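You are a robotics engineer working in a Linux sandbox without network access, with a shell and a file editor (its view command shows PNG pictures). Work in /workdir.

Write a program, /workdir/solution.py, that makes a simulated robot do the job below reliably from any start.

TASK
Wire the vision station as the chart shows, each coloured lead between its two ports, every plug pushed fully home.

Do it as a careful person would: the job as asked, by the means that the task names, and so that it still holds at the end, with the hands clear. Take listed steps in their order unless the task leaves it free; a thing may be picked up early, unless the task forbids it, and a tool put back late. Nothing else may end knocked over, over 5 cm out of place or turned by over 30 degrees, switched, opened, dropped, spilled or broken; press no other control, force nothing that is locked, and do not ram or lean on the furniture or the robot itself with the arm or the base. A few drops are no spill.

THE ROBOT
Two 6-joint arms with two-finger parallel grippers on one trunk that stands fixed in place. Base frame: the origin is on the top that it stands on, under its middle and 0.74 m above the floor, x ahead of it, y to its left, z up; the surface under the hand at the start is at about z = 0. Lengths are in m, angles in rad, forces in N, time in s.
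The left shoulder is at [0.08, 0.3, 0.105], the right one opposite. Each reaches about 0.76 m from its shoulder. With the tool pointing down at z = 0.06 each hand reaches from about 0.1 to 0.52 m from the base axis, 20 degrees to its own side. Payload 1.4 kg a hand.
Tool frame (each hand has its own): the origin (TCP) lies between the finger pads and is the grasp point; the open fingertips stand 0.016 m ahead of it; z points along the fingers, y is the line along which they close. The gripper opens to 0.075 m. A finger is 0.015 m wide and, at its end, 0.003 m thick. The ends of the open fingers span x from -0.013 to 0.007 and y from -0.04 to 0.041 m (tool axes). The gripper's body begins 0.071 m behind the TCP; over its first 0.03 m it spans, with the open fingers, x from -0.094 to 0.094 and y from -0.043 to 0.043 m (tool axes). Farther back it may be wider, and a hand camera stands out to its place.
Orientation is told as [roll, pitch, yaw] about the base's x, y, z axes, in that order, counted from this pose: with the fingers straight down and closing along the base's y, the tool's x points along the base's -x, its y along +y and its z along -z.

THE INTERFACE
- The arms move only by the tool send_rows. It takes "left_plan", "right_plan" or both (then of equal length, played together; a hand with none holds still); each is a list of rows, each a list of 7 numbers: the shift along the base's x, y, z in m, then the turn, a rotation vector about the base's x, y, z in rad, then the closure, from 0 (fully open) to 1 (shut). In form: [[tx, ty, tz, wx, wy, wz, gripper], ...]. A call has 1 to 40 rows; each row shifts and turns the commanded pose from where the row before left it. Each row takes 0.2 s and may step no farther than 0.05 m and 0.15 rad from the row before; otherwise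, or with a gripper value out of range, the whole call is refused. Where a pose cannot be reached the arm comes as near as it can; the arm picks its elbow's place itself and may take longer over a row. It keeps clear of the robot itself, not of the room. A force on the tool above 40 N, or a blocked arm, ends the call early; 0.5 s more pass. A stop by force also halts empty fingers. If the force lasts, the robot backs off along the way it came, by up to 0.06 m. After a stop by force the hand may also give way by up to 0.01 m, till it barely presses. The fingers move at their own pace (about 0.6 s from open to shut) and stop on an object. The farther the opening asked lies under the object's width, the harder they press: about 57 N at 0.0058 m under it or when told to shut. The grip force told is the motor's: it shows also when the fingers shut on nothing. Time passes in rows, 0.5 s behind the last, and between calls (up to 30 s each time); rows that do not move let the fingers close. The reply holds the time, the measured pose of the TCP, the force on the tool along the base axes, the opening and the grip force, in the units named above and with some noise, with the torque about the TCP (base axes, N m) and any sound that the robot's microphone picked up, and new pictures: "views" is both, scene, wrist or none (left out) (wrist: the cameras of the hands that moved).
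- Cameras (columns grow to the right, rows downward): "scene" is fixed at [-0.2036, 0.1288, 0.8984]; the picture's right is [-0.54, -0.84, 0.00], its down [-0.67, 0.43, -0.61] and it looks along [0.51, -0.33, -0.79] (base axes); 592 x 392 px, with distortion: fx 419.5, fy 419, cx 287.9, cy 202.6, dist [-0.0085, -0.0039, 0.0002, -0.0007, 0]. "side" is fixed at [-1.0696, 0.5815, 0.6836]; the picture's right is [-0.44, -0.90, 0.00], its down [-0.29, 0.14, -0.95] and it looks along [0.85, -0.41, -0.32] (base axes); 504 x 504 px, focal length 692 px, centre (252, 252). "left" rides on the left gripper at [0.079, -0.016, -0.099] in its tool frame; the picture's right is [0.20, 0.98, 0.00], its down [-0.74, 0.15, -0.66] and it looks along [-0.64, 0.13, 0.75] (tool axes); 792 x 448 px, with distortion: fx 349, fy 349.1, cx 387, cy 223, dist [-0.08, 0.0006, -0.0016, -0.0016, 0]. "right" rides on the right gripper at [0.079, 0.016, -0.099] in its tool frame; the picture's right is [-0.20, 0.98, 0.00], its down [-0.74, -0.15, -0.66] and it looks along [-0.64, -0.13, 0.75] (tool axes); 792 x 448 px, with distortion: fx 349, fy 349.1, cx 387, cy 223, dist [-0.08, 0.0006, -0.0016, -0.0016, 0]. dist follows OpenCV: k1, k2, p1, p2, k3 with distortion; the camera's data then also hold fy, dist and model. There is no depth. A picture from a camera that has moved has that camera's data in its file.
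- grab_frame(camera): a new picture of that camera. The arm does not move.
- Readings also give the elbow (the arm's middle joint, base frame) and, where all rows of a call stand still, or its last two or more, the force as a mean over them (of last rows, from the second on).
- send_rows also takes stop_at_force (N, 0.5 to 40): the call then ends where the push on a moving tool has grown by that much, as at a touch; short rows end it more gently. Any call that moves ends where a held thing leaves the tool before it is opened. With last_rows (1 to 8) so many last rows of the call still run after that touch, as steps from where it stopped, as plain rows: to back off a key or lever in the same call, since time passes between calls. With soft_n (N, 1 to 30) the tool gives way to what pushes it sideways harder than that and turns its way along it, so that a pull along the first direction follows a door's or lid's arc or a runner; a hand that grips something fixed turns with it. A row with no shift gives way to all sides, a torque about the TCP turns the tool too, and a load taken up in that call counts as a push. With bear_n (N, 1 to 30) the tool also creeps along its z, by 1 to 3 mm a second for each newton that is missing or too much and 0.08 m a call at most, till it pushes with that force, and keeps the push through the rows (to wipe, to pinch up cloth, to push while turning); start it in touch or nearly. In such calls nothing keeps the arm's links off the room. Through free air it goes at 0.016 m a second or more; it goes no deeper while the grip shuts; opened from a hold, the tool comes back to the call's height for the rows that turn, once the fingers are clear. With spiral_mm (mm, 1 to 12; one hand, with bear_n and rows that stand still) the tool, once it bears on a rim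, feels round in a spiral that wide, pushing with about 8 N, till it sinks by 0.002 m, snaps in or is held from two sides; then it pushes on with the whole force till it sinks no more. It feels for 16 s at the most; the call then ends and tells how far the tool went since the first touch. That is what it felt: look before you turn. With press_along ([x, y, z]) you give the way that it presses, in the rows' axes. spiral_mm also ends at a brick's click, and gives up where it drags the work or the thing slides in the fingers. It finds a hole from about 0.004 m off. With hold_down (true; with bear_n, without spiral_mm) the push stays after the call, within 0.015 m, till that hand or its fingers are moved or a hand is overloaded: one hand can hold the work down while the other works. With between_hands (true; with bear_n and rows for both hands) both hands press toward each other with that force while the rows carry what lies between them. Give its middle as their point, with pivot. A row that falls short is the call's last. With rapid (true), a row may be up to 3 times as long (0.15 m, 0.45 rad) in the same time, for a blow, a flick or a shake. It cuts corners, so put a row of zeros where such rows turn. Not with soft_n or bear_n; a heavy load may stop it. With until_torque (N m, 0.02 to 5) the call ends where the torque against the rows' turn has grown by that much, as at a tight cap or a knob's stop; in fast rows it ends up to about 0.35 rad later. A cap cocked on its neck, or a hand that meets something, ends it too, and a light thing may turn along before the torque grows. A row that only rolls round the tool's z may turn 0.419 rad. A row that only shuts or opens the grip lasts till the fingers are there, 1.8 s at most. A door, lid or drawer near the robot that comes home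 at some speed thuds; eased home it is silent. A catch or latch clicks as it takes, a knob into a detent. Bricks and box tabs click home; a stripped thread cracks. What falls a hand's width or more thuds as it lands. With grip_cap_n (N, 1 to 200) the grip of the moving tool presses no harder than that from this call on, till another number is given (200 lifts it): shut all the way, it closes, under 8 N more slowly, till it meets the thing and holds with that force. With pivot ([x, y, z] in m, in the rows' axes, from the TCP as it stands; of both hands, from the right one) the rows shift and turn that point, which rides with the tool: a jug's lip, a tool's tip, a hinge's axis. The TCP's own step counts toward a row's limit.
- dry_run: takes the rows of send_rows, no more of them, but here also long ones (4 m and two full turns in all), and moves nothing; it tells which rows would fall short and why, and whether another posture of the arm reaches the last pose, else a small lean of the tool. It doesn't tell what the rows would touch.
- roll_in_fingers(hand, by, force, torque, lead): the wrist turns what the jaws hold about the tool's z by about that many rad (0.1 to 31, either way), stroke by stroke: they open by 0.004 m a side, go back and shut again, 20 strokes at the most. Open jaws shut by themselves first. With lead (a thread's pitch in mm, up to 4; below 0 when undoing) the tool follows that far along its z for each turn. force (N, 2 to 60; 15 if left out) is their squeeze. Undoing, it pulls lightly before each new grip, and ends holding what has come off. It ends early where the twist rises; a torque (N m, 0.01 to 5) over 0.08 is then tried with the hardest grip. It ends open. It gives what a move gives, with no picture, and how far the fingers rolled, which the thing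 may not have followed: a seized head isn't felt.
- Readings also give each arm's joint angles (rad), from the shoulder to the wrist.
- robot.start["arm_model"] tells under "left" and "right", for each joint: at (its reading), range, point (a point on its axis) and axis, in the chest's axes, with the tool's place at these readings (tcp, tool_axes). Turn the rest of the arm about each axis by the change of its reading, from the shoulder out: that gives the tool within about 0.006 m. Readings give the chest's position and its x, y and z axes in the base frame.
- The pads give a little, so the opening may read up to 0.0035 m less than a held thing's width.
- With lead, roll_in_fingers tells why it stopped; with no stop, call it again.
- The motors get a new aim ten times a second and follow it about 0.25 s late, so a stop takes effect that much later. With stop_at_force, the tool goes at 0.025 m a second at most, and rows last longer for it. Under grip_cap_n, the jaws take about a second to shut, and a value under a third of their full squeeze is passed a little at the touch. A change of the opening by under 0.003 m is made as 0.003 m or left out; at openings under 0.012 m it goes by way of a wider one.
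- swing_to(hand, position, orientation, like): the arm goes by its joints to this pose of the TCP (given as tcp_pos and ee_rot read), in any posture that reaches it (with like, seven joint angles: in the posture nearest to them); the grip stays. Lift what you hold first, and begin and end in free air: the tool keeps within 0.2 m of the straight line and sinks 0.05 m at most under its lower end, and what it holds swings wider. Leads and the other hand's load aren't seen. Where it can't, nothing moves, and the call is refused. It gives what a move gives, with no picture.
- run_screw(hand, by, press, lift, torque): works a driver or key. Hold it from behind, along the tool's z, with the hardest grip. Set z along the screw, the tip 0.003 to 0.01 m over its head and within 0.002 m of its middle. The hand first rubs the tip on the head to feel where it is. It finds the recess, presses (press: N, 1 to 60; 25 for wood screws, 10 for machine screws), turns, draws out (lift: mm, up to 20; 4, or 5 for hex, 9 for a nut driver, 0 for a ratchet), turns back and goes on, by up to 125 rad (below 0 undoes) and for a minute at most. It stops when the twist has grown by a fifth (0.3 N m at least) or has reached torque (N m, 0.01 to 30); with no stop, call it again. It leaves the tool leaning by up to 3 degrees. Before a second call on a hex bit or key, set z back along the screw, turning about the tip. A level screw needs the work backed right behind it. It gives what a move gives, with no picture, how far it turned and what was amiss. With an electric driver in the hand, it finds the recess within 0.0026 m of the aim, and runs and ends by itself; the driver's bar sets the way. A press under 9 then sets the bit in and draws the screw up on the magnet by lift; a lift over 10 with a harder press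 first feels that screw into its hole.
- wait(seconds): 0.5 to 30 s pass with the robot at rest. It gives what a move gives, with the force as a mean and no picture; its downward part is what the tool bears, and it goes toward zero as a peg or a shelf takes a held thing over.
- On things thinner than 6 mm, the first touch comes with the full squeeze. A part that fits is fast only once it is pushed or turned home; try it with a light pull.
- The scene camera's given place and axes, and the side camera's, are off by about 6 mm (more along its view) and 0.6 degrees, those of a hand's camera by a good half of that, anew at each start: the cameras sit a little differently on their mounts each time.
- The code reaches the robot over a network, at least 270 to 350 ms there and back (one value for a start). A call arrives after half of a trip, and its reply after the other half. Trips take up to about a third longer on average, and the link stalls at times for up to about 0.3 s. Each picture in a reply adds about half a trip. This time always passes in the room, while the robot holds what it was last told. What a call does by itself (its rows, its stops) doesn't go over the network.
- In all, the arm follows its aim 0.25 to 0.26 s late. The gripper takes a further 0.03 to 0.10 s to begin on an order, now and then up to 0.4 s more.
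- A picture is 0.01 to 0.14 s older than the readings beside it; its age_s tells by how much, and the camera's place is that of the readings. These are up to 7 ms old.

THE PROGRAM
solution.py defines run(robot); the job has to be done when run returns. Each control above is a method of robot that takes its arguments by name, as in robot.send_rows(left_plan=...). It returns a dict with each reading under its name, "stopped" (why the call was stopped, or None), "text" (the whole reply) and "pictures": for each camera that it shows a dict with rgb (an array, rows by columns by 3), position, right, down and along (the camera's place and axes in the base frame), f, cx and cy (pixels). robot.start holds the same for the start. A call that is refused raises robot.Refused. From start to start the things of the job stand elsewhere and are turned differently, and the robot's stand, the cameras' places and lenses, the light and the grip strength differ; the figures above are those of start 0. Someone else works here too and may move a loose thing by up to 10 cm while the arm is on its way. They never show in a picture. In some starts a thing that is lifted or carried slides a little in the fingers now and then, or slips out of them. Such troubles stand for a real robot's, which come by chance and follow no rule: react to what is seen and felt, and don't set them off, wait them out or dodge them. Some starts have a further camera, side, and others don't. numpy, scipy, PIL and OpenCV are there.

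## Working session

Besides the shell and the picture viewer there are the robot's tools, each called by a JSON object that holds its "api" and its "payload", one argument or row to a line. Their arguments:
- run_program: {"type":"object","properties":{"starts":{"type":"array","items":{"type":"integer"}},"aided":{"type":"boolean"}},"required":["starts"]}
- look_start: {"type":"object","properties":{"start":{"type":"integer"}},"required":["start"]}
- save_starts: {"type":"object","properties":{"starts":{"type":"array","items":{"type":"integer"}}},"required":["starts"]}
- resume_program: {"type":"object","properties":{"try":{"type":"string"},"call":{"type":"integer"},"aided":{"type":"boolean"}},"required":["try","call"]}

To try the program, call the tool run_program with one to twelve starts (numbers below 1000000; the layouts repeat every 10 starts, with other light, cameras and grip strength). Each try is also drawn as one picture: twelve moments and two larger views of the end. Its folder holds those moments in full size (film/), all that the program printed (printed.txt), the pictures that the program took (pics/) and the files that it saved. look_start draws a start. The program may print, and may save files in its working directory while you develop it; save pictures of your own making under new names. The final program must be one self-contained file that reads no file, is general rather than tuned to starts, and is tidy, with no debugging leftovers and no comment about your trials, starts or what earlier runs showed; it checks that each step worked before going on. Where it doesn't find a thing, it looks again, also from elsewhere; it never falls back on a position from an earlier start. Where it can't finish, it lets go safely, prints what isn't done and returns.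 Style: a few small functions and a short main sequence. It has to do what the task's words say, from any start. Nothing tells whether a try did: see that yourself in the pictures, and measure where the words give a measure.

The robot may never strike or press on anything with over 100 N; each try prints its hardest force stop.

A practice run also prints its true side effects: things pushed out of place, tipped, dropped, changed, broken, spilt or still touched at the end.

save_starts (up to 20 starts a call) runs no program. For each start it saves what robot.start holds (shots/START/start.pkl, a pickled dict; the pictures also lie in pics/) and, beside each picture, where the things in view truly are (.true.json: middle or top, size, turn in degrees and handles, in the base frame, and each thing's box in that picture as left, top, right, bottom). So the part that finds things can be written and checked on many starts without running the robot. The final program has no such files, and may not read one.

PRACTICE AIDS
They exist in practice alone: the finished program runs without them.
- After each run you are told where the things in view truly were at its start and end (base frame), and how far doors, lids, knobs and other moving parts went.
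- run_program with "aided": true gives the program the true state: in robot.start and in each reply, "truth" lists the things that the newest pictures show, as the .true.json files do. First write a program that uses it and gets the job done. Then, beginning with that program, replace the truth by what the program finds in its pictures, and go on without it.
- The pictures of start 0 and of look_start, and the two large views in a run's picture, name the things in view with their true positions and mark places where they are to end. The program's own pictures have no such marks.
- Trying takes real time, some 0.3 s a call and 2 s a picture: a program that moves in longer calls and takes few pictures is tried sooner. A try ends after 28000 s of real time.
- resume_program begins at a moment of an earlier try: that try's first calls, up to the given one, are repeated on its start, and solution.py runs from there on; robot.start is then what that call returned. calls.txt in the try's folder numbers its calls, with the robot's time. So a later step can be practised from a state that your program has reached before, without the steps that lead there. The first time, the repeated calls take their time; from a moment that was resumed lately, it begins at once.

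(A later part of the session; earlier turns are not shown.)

```bash
cd /workdir && wc -l core.py && sed -n 1,420p core.py
```

```text
1189 core.py
"""Wires the vision station with the right arm, guided by its hand camera."""
import contextlib
import itertools

import cv2
import numpy as np

CHART = {"green": ("CAMERA", "LAN"), "blue": ("USB", "BEACON"),
         "red": ("LIGHT", "OUT 2"), "yellow": ("IN 1", "SENSOR")}

# Station frame: origin on the bench under the middle of the controller's front,
# x along the row, y into the fronts, z up.
PORT_Z = 0.042
PORTS = {"LIGHT": (-0.2358, "round"), "CAMERA": (-0.160, "lan"), "OUT 1": (-0.085, "round"),
         "OUT 2": (-0.051, "round"), "LAN": (-0.017, "lan"), "USB": (0.017, "usb"),
         "IN 1": (0.051, "round"), "IN 2": (0.085, "round"), "BEACON": (0.160, "usb"),
         "SENSOR": (0.2358, "round")}
MOUTHS = {"round": (0.0066, 0.0066), "lan": (0.0132, 0.009), "usb": (0.0132, 0.0056)}
NOSES = {"round": 0.009, "lan": 0.012, "usb": 0.008}
LED = (0.0951, 0.0379)
PRINT_SPOTS = ([(x, 0.021) for x in np.linspace(-0.085, 0.085, 11)]
               + [(x, 0.038) for x in np.linspace(-0.075, 0.015, 6)]
               + [(x + d, 0.021) for x in (-0.2358, -0.16, 0.16, 0.2358) for d in (-0.013, 0, 0.013)])
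TEXEL = 0.0004
HUES = {"red": (2, 18), "green": (130, 25), "blue": (225, 18), "yellow": (49, 12)}

JOINTS = [0, 1, 3, 4, 5, 6]
STIFFNESS = np.array([80, 80, 80, 10, 10, 10.0])
PLAY = np.array([0.0055, 0.012, 0.010, 0.011, 0.0105, 0.0075])
FLEX = np.array([0.08, 0.05, 0.05, 0.027, 0.027, 0.027])
FINGERTIPS = np.array([[0.007, -0.0392, 0.016], [0.007, 0.0408, 0.016]])
TIP_PIXELS = [(288, 187), (488, 153)]
TIP_SHAPES = [[(-2, 0), (2.5, 0), (8, 10), (12.4, 20), (-15.6, 20)],
              [(-2, 0), (2, 0), (20.3, 20), (-5, 20), (-5.2, 4)]]

# Boxes in the station frame (x from, to, y from, to, top): the units, their rail, the chart.
BOXES = [(-0.266, -0.206, 0, 0.07, 0.085), (-0.19, -0.13, 0, 0.07, 0.075),
         (-0.18, -0.14, 0.012, 0.055, 0.125), (-0.11, 0.11, 0, 0.07, 0.1),
         (0.13, 0.19, 0, 0.07, 0.075), (0.136, 0.184, 0.01, 0.06, 0.175),
         (0.206, 0.266, 0, 0.07, 0.075), (0.21, 0.262, 0.02, 0.05, 0.12),
         (-0.285, 0.285, 0.015, 0.055, 0.008), (-0.24, 0.36, 0.11, 0.4, 0.39)]
# Posts in the base frame (x, y, radius, top): the camera mast and the feet of both arms.
POSTS = np.array([(0, 0, 0.048, 0.04), (0, 0, 0.03, 0.09), (-0.01, 0, 0.018, 0.2),
                  (0.06, -0.3, 0.05, 0.12), (0.06, 0.3, 0.09, 0.4)])
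# Balls in the tool frame (x, y, z, radius): a finger, from its pad; the gripper, camera and wrist.
FINGER = np.vstack([np.linspace((-0.012, 0.003, 0.004, 0.003), (-0.058, 0.004, -0.058, 0.003), 14),
                    [(0.004, 0.002, 0.013, 0.003), (0.004, 0.008, -0.015, 0.004), (0, 0.014, -0.04, 0.006),
                     (0, 0.02, -0.062, 0.007), (-0.035, 0.018, -0.064, 0.008), (-0.091, 0.004, -0.074, 0.004)]])
GRIPPER = np.array([(x, y, -0.085, 0.012) for x in (-0.01, -0.045, -0.08) for y in (-0.036, 0.036)]
                   + [(0.08, 0.016, -0.101, 0.025), (0.03, 0.01, -0.12, 0.015),
                      (-0.044, 0, -0.13, 0.032), (-0.11, 0, -0.175, 0.045)])


class Trouble(Exception):
    """A step did not work."""


# ---------------------------------------------------------------- geometry

def pose(shift=(0, 0, 0), turn=(0, 0, 0)):
    T = np.eye(4)
    T[:3, :3] = cv2.Rodrigues(np.array(turn, float))[0]
    T[:3, 3] = shift
    return T


def turn_of(R):
    w = np.array([R[2, 1] - R[1, 2], R[0, 2] - R[2, 0], R[1, 0] - R[0, 1]]) / 2
    return w if R.trace() > 2.9999 else cv2.Rodrigues(np.array(R))[0].ravel()


def step_between(A, B):
    """Shift and rotation vector, in base axes, that take pose A to pose B."""
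    return np.r_[B[:3, 3] - A[:3, 3], turn_of(B[:3, :3] @ A[:3, :3].T)]


def stepped(A, step):
    T = pose(turn=step[3:]) @ A
    T[:3, 3] = A[:3, 3] + step[:3]
    return T


def raised(T, height):
    """The tool pose lifted within the plane of its fingers."""
    return pose(height * ((0, 0, 1) - T[2, 1] * T[:3, 1])) @ T


def distance(A, B):
    return np.linalg.norm(A[:3, 3] - B[:3, 3])


def apply(T, points):
    return np.asarray(points) @ T[:3, :3].T + T[:3, 3]


inv = np.linalg.inv
DOWN = np.diag([-1.0, 1, -1, 1])
MOUNT = pose((0.079, 0.0165, -0.0995), (-0.5161, -0.6316, 1.689))


def hand_pose(position, yaw, tilt):
    """Tool pose whose fingers lean by tilt from straight down toward yaw."""
    return pose(position, (0, 0, yaw)) @ pose(turn=(0, -tilt, 0)) @ DOWN


def robust_fit(residual, x0, prior, rounds=4, start=None):
    """Gauss-Newton with a Cauchy loss and a Gaussian prior; returns estimate and covariance."""
    x, information = x0.copy() if start is None else start.copy(), inv(prior)
    for k in range(rounds):
        r = residual(x)
        J = np.array([residual(x + d) - r for d in 1e-5 * np.eye(len(x))]).T / 1e-5
        JW = J.T / (1 + (r / max(2.0, np.median(np.abs(r)) * 2)) ** 2)
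        covariance = inv(JW @ J + information)
        x -= covariance @ (JW @ r + information @ (x - x0))
    return x, covariance


# ---------------------------------------------------------------- arm

class Arm:
    """The right arm: kinematics, and moves that make up for the joints' friction."""

    def __init__(self, robot):
        self.robot = robot
        model, chest = robot.start["arm_model"]["right"], robot.start["chest position"]
        self.q0, self.limits, self.points, axes = (
            np.array(model[key])[JOINTS] for key in ("at", "range", "point", "axis"))
        self.points += chest
        self.axes = axes / np.linalg.norm(axes, axis=1)[:, None]
        self.tool0 = pose(np.add(model["tcp"], chest),
                          cv2.Rodrigues(np.array(model["tool_axes"]).T)[0].ravel())
        self.q, self.command, self.bias = self.q0, None, np.zeros(6)
        self.grip, self.heard = 0.0, ""
        self.read(robot.start)

    def chain(self, q):
        """Tool pose, and a point and the direction of each joint's axis."""
        T, points, axes = np.eye(4), [], []
        for point, axis, angle in zip(self.points, self.axes, q - self.q0):
            points.append(apply(T, point))
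            axes.append(T[:3, :3] @ axis)
            link = pose(turn=axis * angle)
            link[:3, 3] = point - link[:3, :3] @ point
            T = T @ link
        return T @ self.tool0, np.array(points), np.array(axes)

    def fk(self, q):
        return self.chain(q)[0]

    def jacobian(self, q):
        T, points, axes = self.chain(q)
        return T, np.vstack([np.cross(axes, T[:3, 3] - points).T, axes.T])

    def ik(self, target, q, margin=0.08):
        """Joint angles nearest to the target pose, and by how much they miss it."""
        weight = np.array([1, 1, 1, 0.2, 0.2, 0.2])
        for _ in range(40):
            T, J = self.jacobian(q)
            miss, J = step_between(T, target) * weight, J * weight[:, None]
            if miss @ miss < 1e-12:
                break
            d = np.linalg.solve(J.T @ J + 1e-5 * np.eye(6), J.T @ miss)
            q = np.clip(q + d * min(1, 0.4 / np.abs(d).max()),
                        self.limits[:, 0] + margin, self.limits[:, 1] - margin)
        return q, np.linalg.norm(miss)

    def read(self, reply):
        """Takes the readings; the links trail the motors by a share of the motors' lag."""
        roll, pitch, yaw = reply["right_ee_rot"]
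        T = hand_pose(reply["right_tcp_pos"], yaw, -pitch) @ pose(turn=(-roll, 0, 0))
        motors = self.ik(T, np.array(reply["right_joint angles"])[JOINTS], -0.1)[0]
        self.command = motors if self.command is None else self.command
        self.q, self.width = motors - FLEX * (self.command - motors), reply["right_width"]
        self.heard += reply.get("heard", "")

    def rows(self, commands):
        rows = []
        for a, b in zip([self.command] + commands, commands):
            step = step_between(self.fk(a), self.fk(b))
            n = 1 + int(max(np.linalg.norm(step[:3]) / 0.04, np.linalg.norm(step[3:]) / 0.125))
            poses = [self.fk(q) for q in np.linspace(a, b, n + 1)]
            rows += [[*map(float, step_between(A, B)), self.grip] for A, B in zip(poses, poses[1:])]
        return rows

    def leading(self, path):
        """Commands that lead the joints by their dead bands, and the way each joint last moves."""
        commands, last, moving = [], self.q, np.zeros(6)
        for q in path:
            way = np.sign(q - last) * (np.abs(q - last) > 0.0007)
            moving, last = np.where(way != 0, (way, q), (moving, last))
            commands.append(q + self.bias + PLAY * moving)
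        return commands, moving

    def can_follow(self, path):
        """Whether the robot's own check lets the arm through these joint angles."""
        rows = self.rows(self.leading(path)[0][::-2][::-1])[:40]
        return "fall short" not in self.robot.dry_run(right_plan=rows)["text"]

    def send(self, commands):
        """Plays commanded joint angles, one a row."""
        rows = self.rows(commands)
        for k in range(0, len(rows), 40):
            reply = self.robot.send_rows(right_plan=rows[k:k + 40])
            if reply["stopped"] or "out of reach" in reply["text"]:
                self.command, self.bias = None, np.zeros(6)
                self.read(self.robot.wait(seconds=1.5))
                raise Trouble(reply["stopped"] or "a pose was out of reach")
        self.command = commands[-1]
        self.read(reply)

    def follow(self, path, free=True):
        """Runs through joint angles; in free air it learns from the miss."""
        commands, moving = self.leading(path)
        self.send(commands + commands[-1:])
        if distance(self.fk(path[-1]), self.fk(self.q)) > 0.018:
            self.send([self.q + self.bias] * 2)
            raise Trouble("the hand was held back")
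        if free:
            self.bias += 0.5 * np.clip(path[-1] - self.q, -0.02, 0.02) * (moving != 0)

    def lean(self, q, point, force):
        """Command that holds the joints at q while the tool bears on a point with this force."""
        T, J = self.jacobian(q)
        torque = J.T @ np.r_[force, np.cross(point - T[:3, 3], force)]
        return q + self.bias + (1 + FLEX) * torque / STIFFNESS

    def set_width(self, width, rows=0):
        self.grip = float(np.clip(1 - width / 0.075, 0, 1))
        if rows:
            self.send([self.command] * rows)


# ---------------------------------------------------------------- pictures

class View:
    """A hand camera picture with its lens and its pose in the base frame."""

    def __init__(self, picture, T):
        self.rgb, self.T = picture["rgb"].astype(np.float32), T
        self.grey = self.rgb.mean(2)
        self.hue, self.saturation, _ = cv2.split(
            cv2.cvtColor(cv2.GaussianBlur(self.rgb, (0, 0), 0.6), cv2.COLOR_RGB2HSV))
        self.K = np.array([[picture["f"], 0, picture["cx"]],
                           [0, picture.get("fy", picture["f"]), picture["cy"]], [0, 0, 1.0]])
        self.dist = np.array(picture.get("dist", np.zeros(5)), float)

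    def project(self, points, T=None):
        p = apply(inv(self.T if T is None else T), points)
        x, y = (p[..., k] / np.maximum(p[..., 2], 0.005) for k in (0, 1))
        k1, k2, p1, p2, k3 = self.dist
        r2 = np.minimum(x * x + y * y, 3.5)
        radial = 1 + r2 * (k1 + r2 * (k2 + r2 * k3))
        u = x * radial + 2 * p1 * x * y + p2 * (r2 + 2 * x * x)
        v = y * radial + 2 * p2 * x * y + p1 * (r2 + 2 * y * y)
        return np.stack([u, v], -1) * self.K.diagonal()[:2] + self.K[:2, 2]

    def on_level(self, pixels, z):
        """Where the pixels' rays meet the level z, and how deep that is in the view."""
        flat = cv2.undistortPointsIter(np.reshape(pixels, (-1, 1, 2)).astype(float), self.K,
                                       self.dist, None, None, (3, 20, 1e-6)).reshape(-1, 2)
        rays = np.c_[flat, np.ones(len(flat))] @ self.T[:3, :3].T
        depth = (z - self.T[2, 3]) / np.minimum(rays[:, 2], -1e-3)
        return self.T[:3, 3] + rays * depth[:, None], depth

    def holds(self, pixels, margin=3):
        size = np.array(self.grey.shape[::-1])
        return ((pixels > margin) & (pixels < size - 1 - margin)).all(-1)


def sample(image, pixels):
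    pixels = pixels.astype(np.float32)
    return cv2.remap(image, pixels[..., 0], pixels[..., 1], cv2.INTER_LINEAR,
                     borderMode=cv2.BORDER_REPLICATE)


def best_match(image, template):
    """Sub-pixel offset of the template from the image's middle, and its correlation."""
    score = cv2.matchTemplate(image, template, cv2.TM_CCOEFF_NORMED)
    _, best, _, (x, y) = cv2.minMaxLoc(score)
    if not (0 < x < score.shape[1] - 1 and 0 < y < score.shape[0] - 1):
        return np.zeros(2), 0.0
    fine = [(a - c) / (2 * (a - 2 * b + c) - 1e-9)
            for a, b, c in (score[y, x - 1:x + 2], score[y - 1:y + 2, x])]
    return np.add((x, y), fine) - (np.array(score.shape[::-1]) - 1) / 2, best


def spot_template(width, height, round_):
    """A dark port, or lamp, on a plain front."""
    nx, ny = int((width / 2 + 0.004) / TEXEL), int((height / 2 + 0.004) / TEXEL)
    y, x = np.abs(np.mgrid[-ny:ny + 1, -nx:nx + 1]) * TEXEL
    outside = np.hypot(x, y) - width / 2 if round_ else np.maximum(x - width / 2, y - height / 2)
    return cv2.GaussianBlur(np.clip(outside / TEXEL + 0.5, 0, 1).astype(np.float32), (0, 0), 1.3)


def find_fingertip(view, pixel, shape):
    template = np.ones((8 * 27, 8 * 45), np.float32)
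    corners = (np.array(shape) + (22, 6) + 0.5) * 8
    corners[corners[:, 1] > 200, 1] += 4
    cv2.fillPoly(template, [corners.round().astype(np.int32)], 0)
    template = cv2.GaussianBlur(cv2.resize(template, (45, 27), interpolation=cv2.INTER_AREA), (0, 0), 0.8)
    x, y = pixel
    offset, score = best_match(view.rgb[y - 36:y + 51, x - 52:x + 53].max(2), template)
    return pixel + offset, score


def dark_spots(view):
    """Pixels that are darker than a whole ring around them, darkest first."""
    level = np.log(cv2.GaussianBlur(view.grey, (0, 0), 1.2) + 10)
    depth = np.zeros_like(level)
    for radius in (7, 11):
        ring = np.zeros((2 * radius + 1,) * 2, np.uint8)
        cv2.circle(ring, (radius, radius), radius, 1)
        depth = np.maximum(depth, cv2.erode(level, ring) - level)
    depth = cv2.GaussianBlur(depth, (0, 0), 1.5)
    rows, columns = np.nonzero((depth == cv2.dilate(depth, np.ones((13, 13)))) & (depth > 0.08))
    return np.c_[columns, rows][np.argsort(-depth[rows, columns])[:45]].astype(float)


def find_port_row(view):
    """Station pose that explains most dark spots as ports, with those ports and spots."""
    pixels = dark_spots(view)
    if len(pixels) < 6:
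        return None
    places = view.on_level(pixels, PORT_Z)[0] @ [1, 1j, 0]
    camera = view.T[:3, 3] @ [1, 1j, 0]
    xs = np.array([x for x, _ in PORTS.values()])
    best, found = 4.5, None
    for a, b in itertools.permutations(places, 2):
        for xa, xb in itertools.combinations(xs, 2):
            along = (b - a) / (xb - xa)
            if abs(abs(along) - 1) > 0.2 or ((camera - a) / along).imag > 0:
                continue
            gaps = np.abs((a + (xs - xa) * along)[:, None] - places)
            slack = 0.003 + 0.35 * np.abs((xs - xa) * (xs - xb))
            fits = gaps.min(1) < slack
            score = np.sum(fits * (1 - gaps.min(1) / 0.02))
            if score > best:
                middle = a - xa * along
                best, found = score, ((middle.real, middle.imag, np.angle(along)),
                                      xs[fits], pixels[gaps.argmin(1)[fits]])
    return found


class Tracker:
    """Kalman filter for the station's pose and for the errors of arm and camera.

    State: station x, y, yaw; camera mount (6); fixed joint errors (6); joint errors
    that change with the posture (6); scale error of the learnt print.
    """

    SPREAD = np.r_[0.05, 0.05, 0.2, [0.003] * 3, [0.006] * 3, 0.01, 0.025, 0.025, [0.04] * 3,
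                   [0.004] * 3, [0.008] * 3, 0.01]

    def __init__(self, arm):
        self.arm, self.q = arm, arm.q
        self.x, self.P = np.zeros(22), np.diag(self.SPREAD ** 2)
        self.marks, self.seen = [], 0

    def station(self, x=None):
        x = self.x if x is None else x
        return pose((x[0], x[1], 0), (0, 0, x[2]))

    def joint_error(self, q):
        return self.x[9:15] + self.x[15:21] * self.memory(q)

    def memory(self, q):
        return np.exp(-np.linalg.norm(q - self.q) / 0.5 - 0.005)

    def tool(self):
        return self.arm.fk(self.arm.q + self.joint_error(self.arm.q))

    def mount(self, x):
        return MOUNT @ pose(x[3:6], x[6:9])

    def camera(self, x):
        return self.arm.fk(self.q + x[9:15] + x[15:21]) @ self.mount(x)

    def on_front(self, spots, x):
        """Base frame points of (along, above the ports, is learnt print) on the fronts."""
        along, up, learnt = np.moveaxis(np.asarray(spots, float), -1, 0)
        return apply(self.station(x),
                     np.stack([along, 0 * up, PORT_Z + up * (1 + learnt * x[21])], -1))

    def front_pixels(self, view, spot, nx, ny):
        rows, columns = np.mgrid[-ny:ny + 1, -nx:nx + 1] * TEXEL
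        return view.project(self.on_front(spot + np.stack([columns, rows, 0 * rows], -1), self.x))

    def look(self):
        """Takes a picture and corrects the state by the marks that it shows."""
        reply = self.arm.robot.grab_frame(camera="right")
        self.arm.heard += reply.get("heard", "")
        keep = np.ones(22)
        keep[15:21] = self.memory(self.arm.q)
        self.q, self.x = self.arm.q, self.x * keep
        fresh = (1 - keep ** 2 + 0.15 * (keep < 1)) * self.SPREAD ** 2
        self.P = self.P * np.outer(keep, keep) + np.diag(fresh)
        view = View(reply["pictures"]["right"], self.camera(self.x))
        self.match(view)
        return view

    def match(self, view):
        x0, self.seen = self.x, 0
        for reach in (0.011, 0.003):
            spots, pixels = self.find_marks(view, reach)
            if len(spots) < 3:
                self.x = x0
                break
            self.x, P = robust_fit(self.mark_residual(view, spots, pixels, 0.35), x0, self.P,
                                   start=self.x)
            view.T = self.camera(self.x)
        else:
            misses = np.linalg.norm(view.project(self.on_front(spots, self.x)) - pixels, axis=1)
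            self.P, self.seen = P, int(np.sum(misses < 1))
        view.T = self.camera(self.x)

    def mark_residual(self, view, spots, pixels, noise):
        return lambda x: (view.project(self.on_front(spots, x), self.camera(x)) - pixels).ravel() / noise

    def find_marks(self, view, reach):
        spots, pixels, n = [], [], int(reach / TEXEL)
```

```bash
cd /workdir && cat solution.py exp6.py exp7.py rec.py summ.sh
```

```text
import sys
sys.path.insert(0,'/workdir')
import rec, exp6
def run(robot):
    r=rec.Rec(robot)
    try: exp6.run(r)
    finally: r.save()
"""dev: core.run with logging"""
import core, functools, time, rec, pickle, shutil
from core import *
from an import six
def stp(hand,T):
    S=inv(hand.eye.station())@T; return '(%.0f %.0f %.0f y%.0f)'%(*(S[:3,3]*1e3),np.degrees(np.arctan2(S[1,0],S[0,0]))-90)
def tilt(hold): return round(float(np.arctan2(abs(hold[0,2]),-hold[2,2])),2)
def f1(v): return '('+' '.join('%.1f'%x for x in v)+')'
R=None; SN={}
LOG=[]
def P(*a): LOG.append('[%d] '%len(R.log)+' '.join(map(str,a)))
core.print=lambda *a:(P('!!',*a),FINAL.append(' '.join(map(str,a))))
FINAL=[]
def wrap(obj,name,pre=None,post=None):
    f=getattr(obj,name,None)
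    if f is None: return
    @functools.wraps(f)
    def g(*a,**k):
        if pre: pre(*a,**k)
        r=f(*a,**k)
        if post: post(r,*a,**k)
        return r
    setattr(obj,name,g)
def snap(h,*a,**k): SN[len(R.log)]=rec.freeze(h)
wrap(core,'advance',pre=snap)
wrap(core,'check',pre=snap)
wrap(core,'search',post=lambda r,h,c:P('search',c,h.open_ports(c),*[stp(h,T) for T in r[0]],len(r[1]),'others',len(h.loose)//2))
wrap(core,'pick',pre=lambda h,c,p,hold:P(' pick',stp(h,p),'tilt',tilt(hold),'back %.0f turn %.1f'%(-hold[0,3]*1e3,np.arctan2(-hold[0,1],hold[1,1]))))
wrap(core,'insert',pre=lambda h,c,port:(snap(h),P(' insert',port,'width',h.arm.width)))
wrap(core,'choose_roll',post=lambda r,h,port:h.rolls[port] and P('roll',port,h.rolls[port]))
wrap(core,'gap_at',post=lambda r,h,c,port:P('gap',port,r if r is None else round(r*1e3,1)))
wrap(core,'close_on',pre=lambda h,T,*a:a and P('  cable grip',stp(h,T@DOWN)))
wrap(core,'lay_down',pre=lambda h,T:P('  lay down',stp(h,T@DOWN)))
ST=dict(port=None,force=None,n=0,max=0,steer=0)
def last_force(h,port):
    for n,k,r in R.log[::-1]:
        if r and 'right_wrist_force' in r: return np.array(r['right_wrist_force'])@h.socket(port)[:3,:3]
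def postheld(r,h,*a):
    if ST['port'] and ST['force'] is not None:
        F=last_force(h,ST['port']); ST['max']=max(ST['max'],-F[0]); ST['n']+=1; ST['steer']+=ST['force'][0]<4.5
        P('    . cmd',f1(ST['force']),'F',f1(F),'at',f1(six(inv(h.socket(ST['port']))@h.eye.tool()@h.held)),'' if r else 'UNSEEN',h.eye.seen,h.arm.heard)
    else: P('  . held',r,f1(six(grasp(TILT)@h.held)),'seen',h.eye.seen)
wrap(core,'see_held',post=postheld)
def prepush(h,c,port): ST.update(port=port,force=None,n=0,max=0,steer=0,aimed=plug_place(h,port)*1e3)
def postpush(r,h,c,port): ST['port']=None; P('  PUSH',port,r,'aimed',f1(ST['aimed']),'end',f1(plug_place(h,port)*1e3),'steps',ST['n'],'light',ST['steer'],'Fmax %.0f'%ST['max'],h.arm.heard)
wrap(core,'push',pre=prepush,post=postpush)
wrap(core,'bear',pre=lambda h,port,force:ST.update(force=force))
for n in ('bring_plug','tow','press_again'): wrap(core,n,pre=lambda *a,n=n,**k:P(' >',n))
wrap(core,'attempt',post=lambda *a,**k:ST.update(port=None))
wrap(core.Arm,'read',pre=lambda a,reply:R and reply.get('heard','snap')!='snap' and P('  HEARD',reply['heard']))
wrap(core.Hand,'go',post=lambda r,h,goal,*a:r or P('  no route',stp(h,goal@DOWN)))
wrap(core.Arm,'can_follow',post=lambda r,arm,*a:r or P('  . dry run refuses',R.log[-1][2]['text'][28:130]))
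def run(robot,main=None):
    global R; R=robot; t=time.process_time(); live=isinstance(robot,rec.Rec); LOG.clear(); FINAL.clear()
    if live: shutil.copy('/workdir/core.py','core_used.py')
    try: (main or core.run)(robot)
    finally:
        if live: pickle.dump(SN,open('snaps.pkl','wb')); open('log.txt','w').write('\n'.join(LOG)+'\n')
    print(FINAL[-1:],'troubles',len(FINAL)-1,'cpu',round(time.process_time()-t))
"""dev: resume"""
import core, rec, pickle, exp6
from core import *
from exp6 import f1
def main(robot):
    h=rec.thaw(pickle.load(open('/workdir/runs/014_start0/snaps.pkl','rb'))[14],robot); arm=h.arm
    arm.set_width(0.017)
    for port,tilts in (('BEACON',(0.5,0.65,0.75)),('SENSOR',(0.4,0.6)),('IN 1',(0.35,0.5,0.65)),('CAMERA',(0.3,0.5)),('LIGHT',(0.25,0.4))):
        for tilt in tilts:
            x=PORTS[port][0]
            if not h.go(h.before_station(x,-0.06,0.052,tilt)): continue
            h.eye.look(); y=-0.05
            for k in range(14):
                h.move(h.before_station(x,y,0.052,tilt),0.003,free=y<-0.04); h.eye.look()
                T=inv(h.eye.station())@h.eye.tool()
                if y-T[1,3]>0.007: break
                y+=0.005
            print(port,tilt,'stops at',f1(T[:3,3]*1e3),'tilt %.2f'%np.arctan2(T[1,2],-T[2,2]),'model clearance %.1f'%(1e3*h.clearance(h.eye.tool(),0.017)),'F',f1(exp6.last_force(h,port)))
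            h.move(h.before_station(x,-0.06,0.052,tilt))
def run(robot): exp6.run(robot,main)
"""dev: record / replay robot calls"""
import pickle, numpy as np, cv2, os, sys
np.set_printoptions(precision=4,suppress=True,linewidth=200)
class Rec:
    def __init__(s,robot): s._r=robot; s.start=robot.start; s.Refused=robot.Refused; s.log=[]
    def __getattr__(s,n):
        def f(**kw):
            r=getattr(s._r,n)(**kw); s.log.append((n,kw,r)); return r
        return f
    def save(s):
        def slim(r):
            r=dict(r); r['pictures']={c:{**p,'rgb':cv2.imencode('.png',p['rgb'])[1]} for c,p in (r.get('pictures') or {}).items()}; return r
        pickle.dump(dict(start=slim(s.start),log=[(n,k,slim(r)) for n,k,r in s.log]),open('rec.pkl','wb'))
class End(BaseException): pass
def fat(r):
    r=dict(r); r['pictures']={c:{**p,'rgb':cv2.imdecode(p['rgb'],1)} for c,p in r['pictures'].items()}; return r
class Replay:
    Refused=RuntimeError
    def __init__(s,d):
        L=pickle.load(open(d+'/rec.pkl','rb')); s.start=fat(L['start']); s.all=L['log']; s.log=[]
    def __getattr__(s,n):
        def f(**kw):
            k=len(s.log)
            if k>=len(s.all) or s.all[k][0]!=n: raise End((k,n))
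            s.log.append((n,kw,None)); return fat(s.all[k][2])
        return f
def freeze(hand):
    robot=hand.arm.robot; hand.arm.robot=None; b=pickle.dumps(hand); hand.arm.robot=robot; return b
def thaw(b,robot):
    hand=pickle.loads(b); hand.arm.robot=robot; return hand
#!/bin/bash
# compact log of runs
for d in "$@"; do echo "== $d"; grep -v ' \. ' $d/log.txt | grep -v "insert .* width 0.01[56]" | sed "s/'//g" | awk '/\] gap /{g=g" "$3($4~/^[12]$/?$4" "$5:" "$4)";";next} g{print "   gaps:"g;g=""} {print}' | uniq | cut -c1-125; done
```

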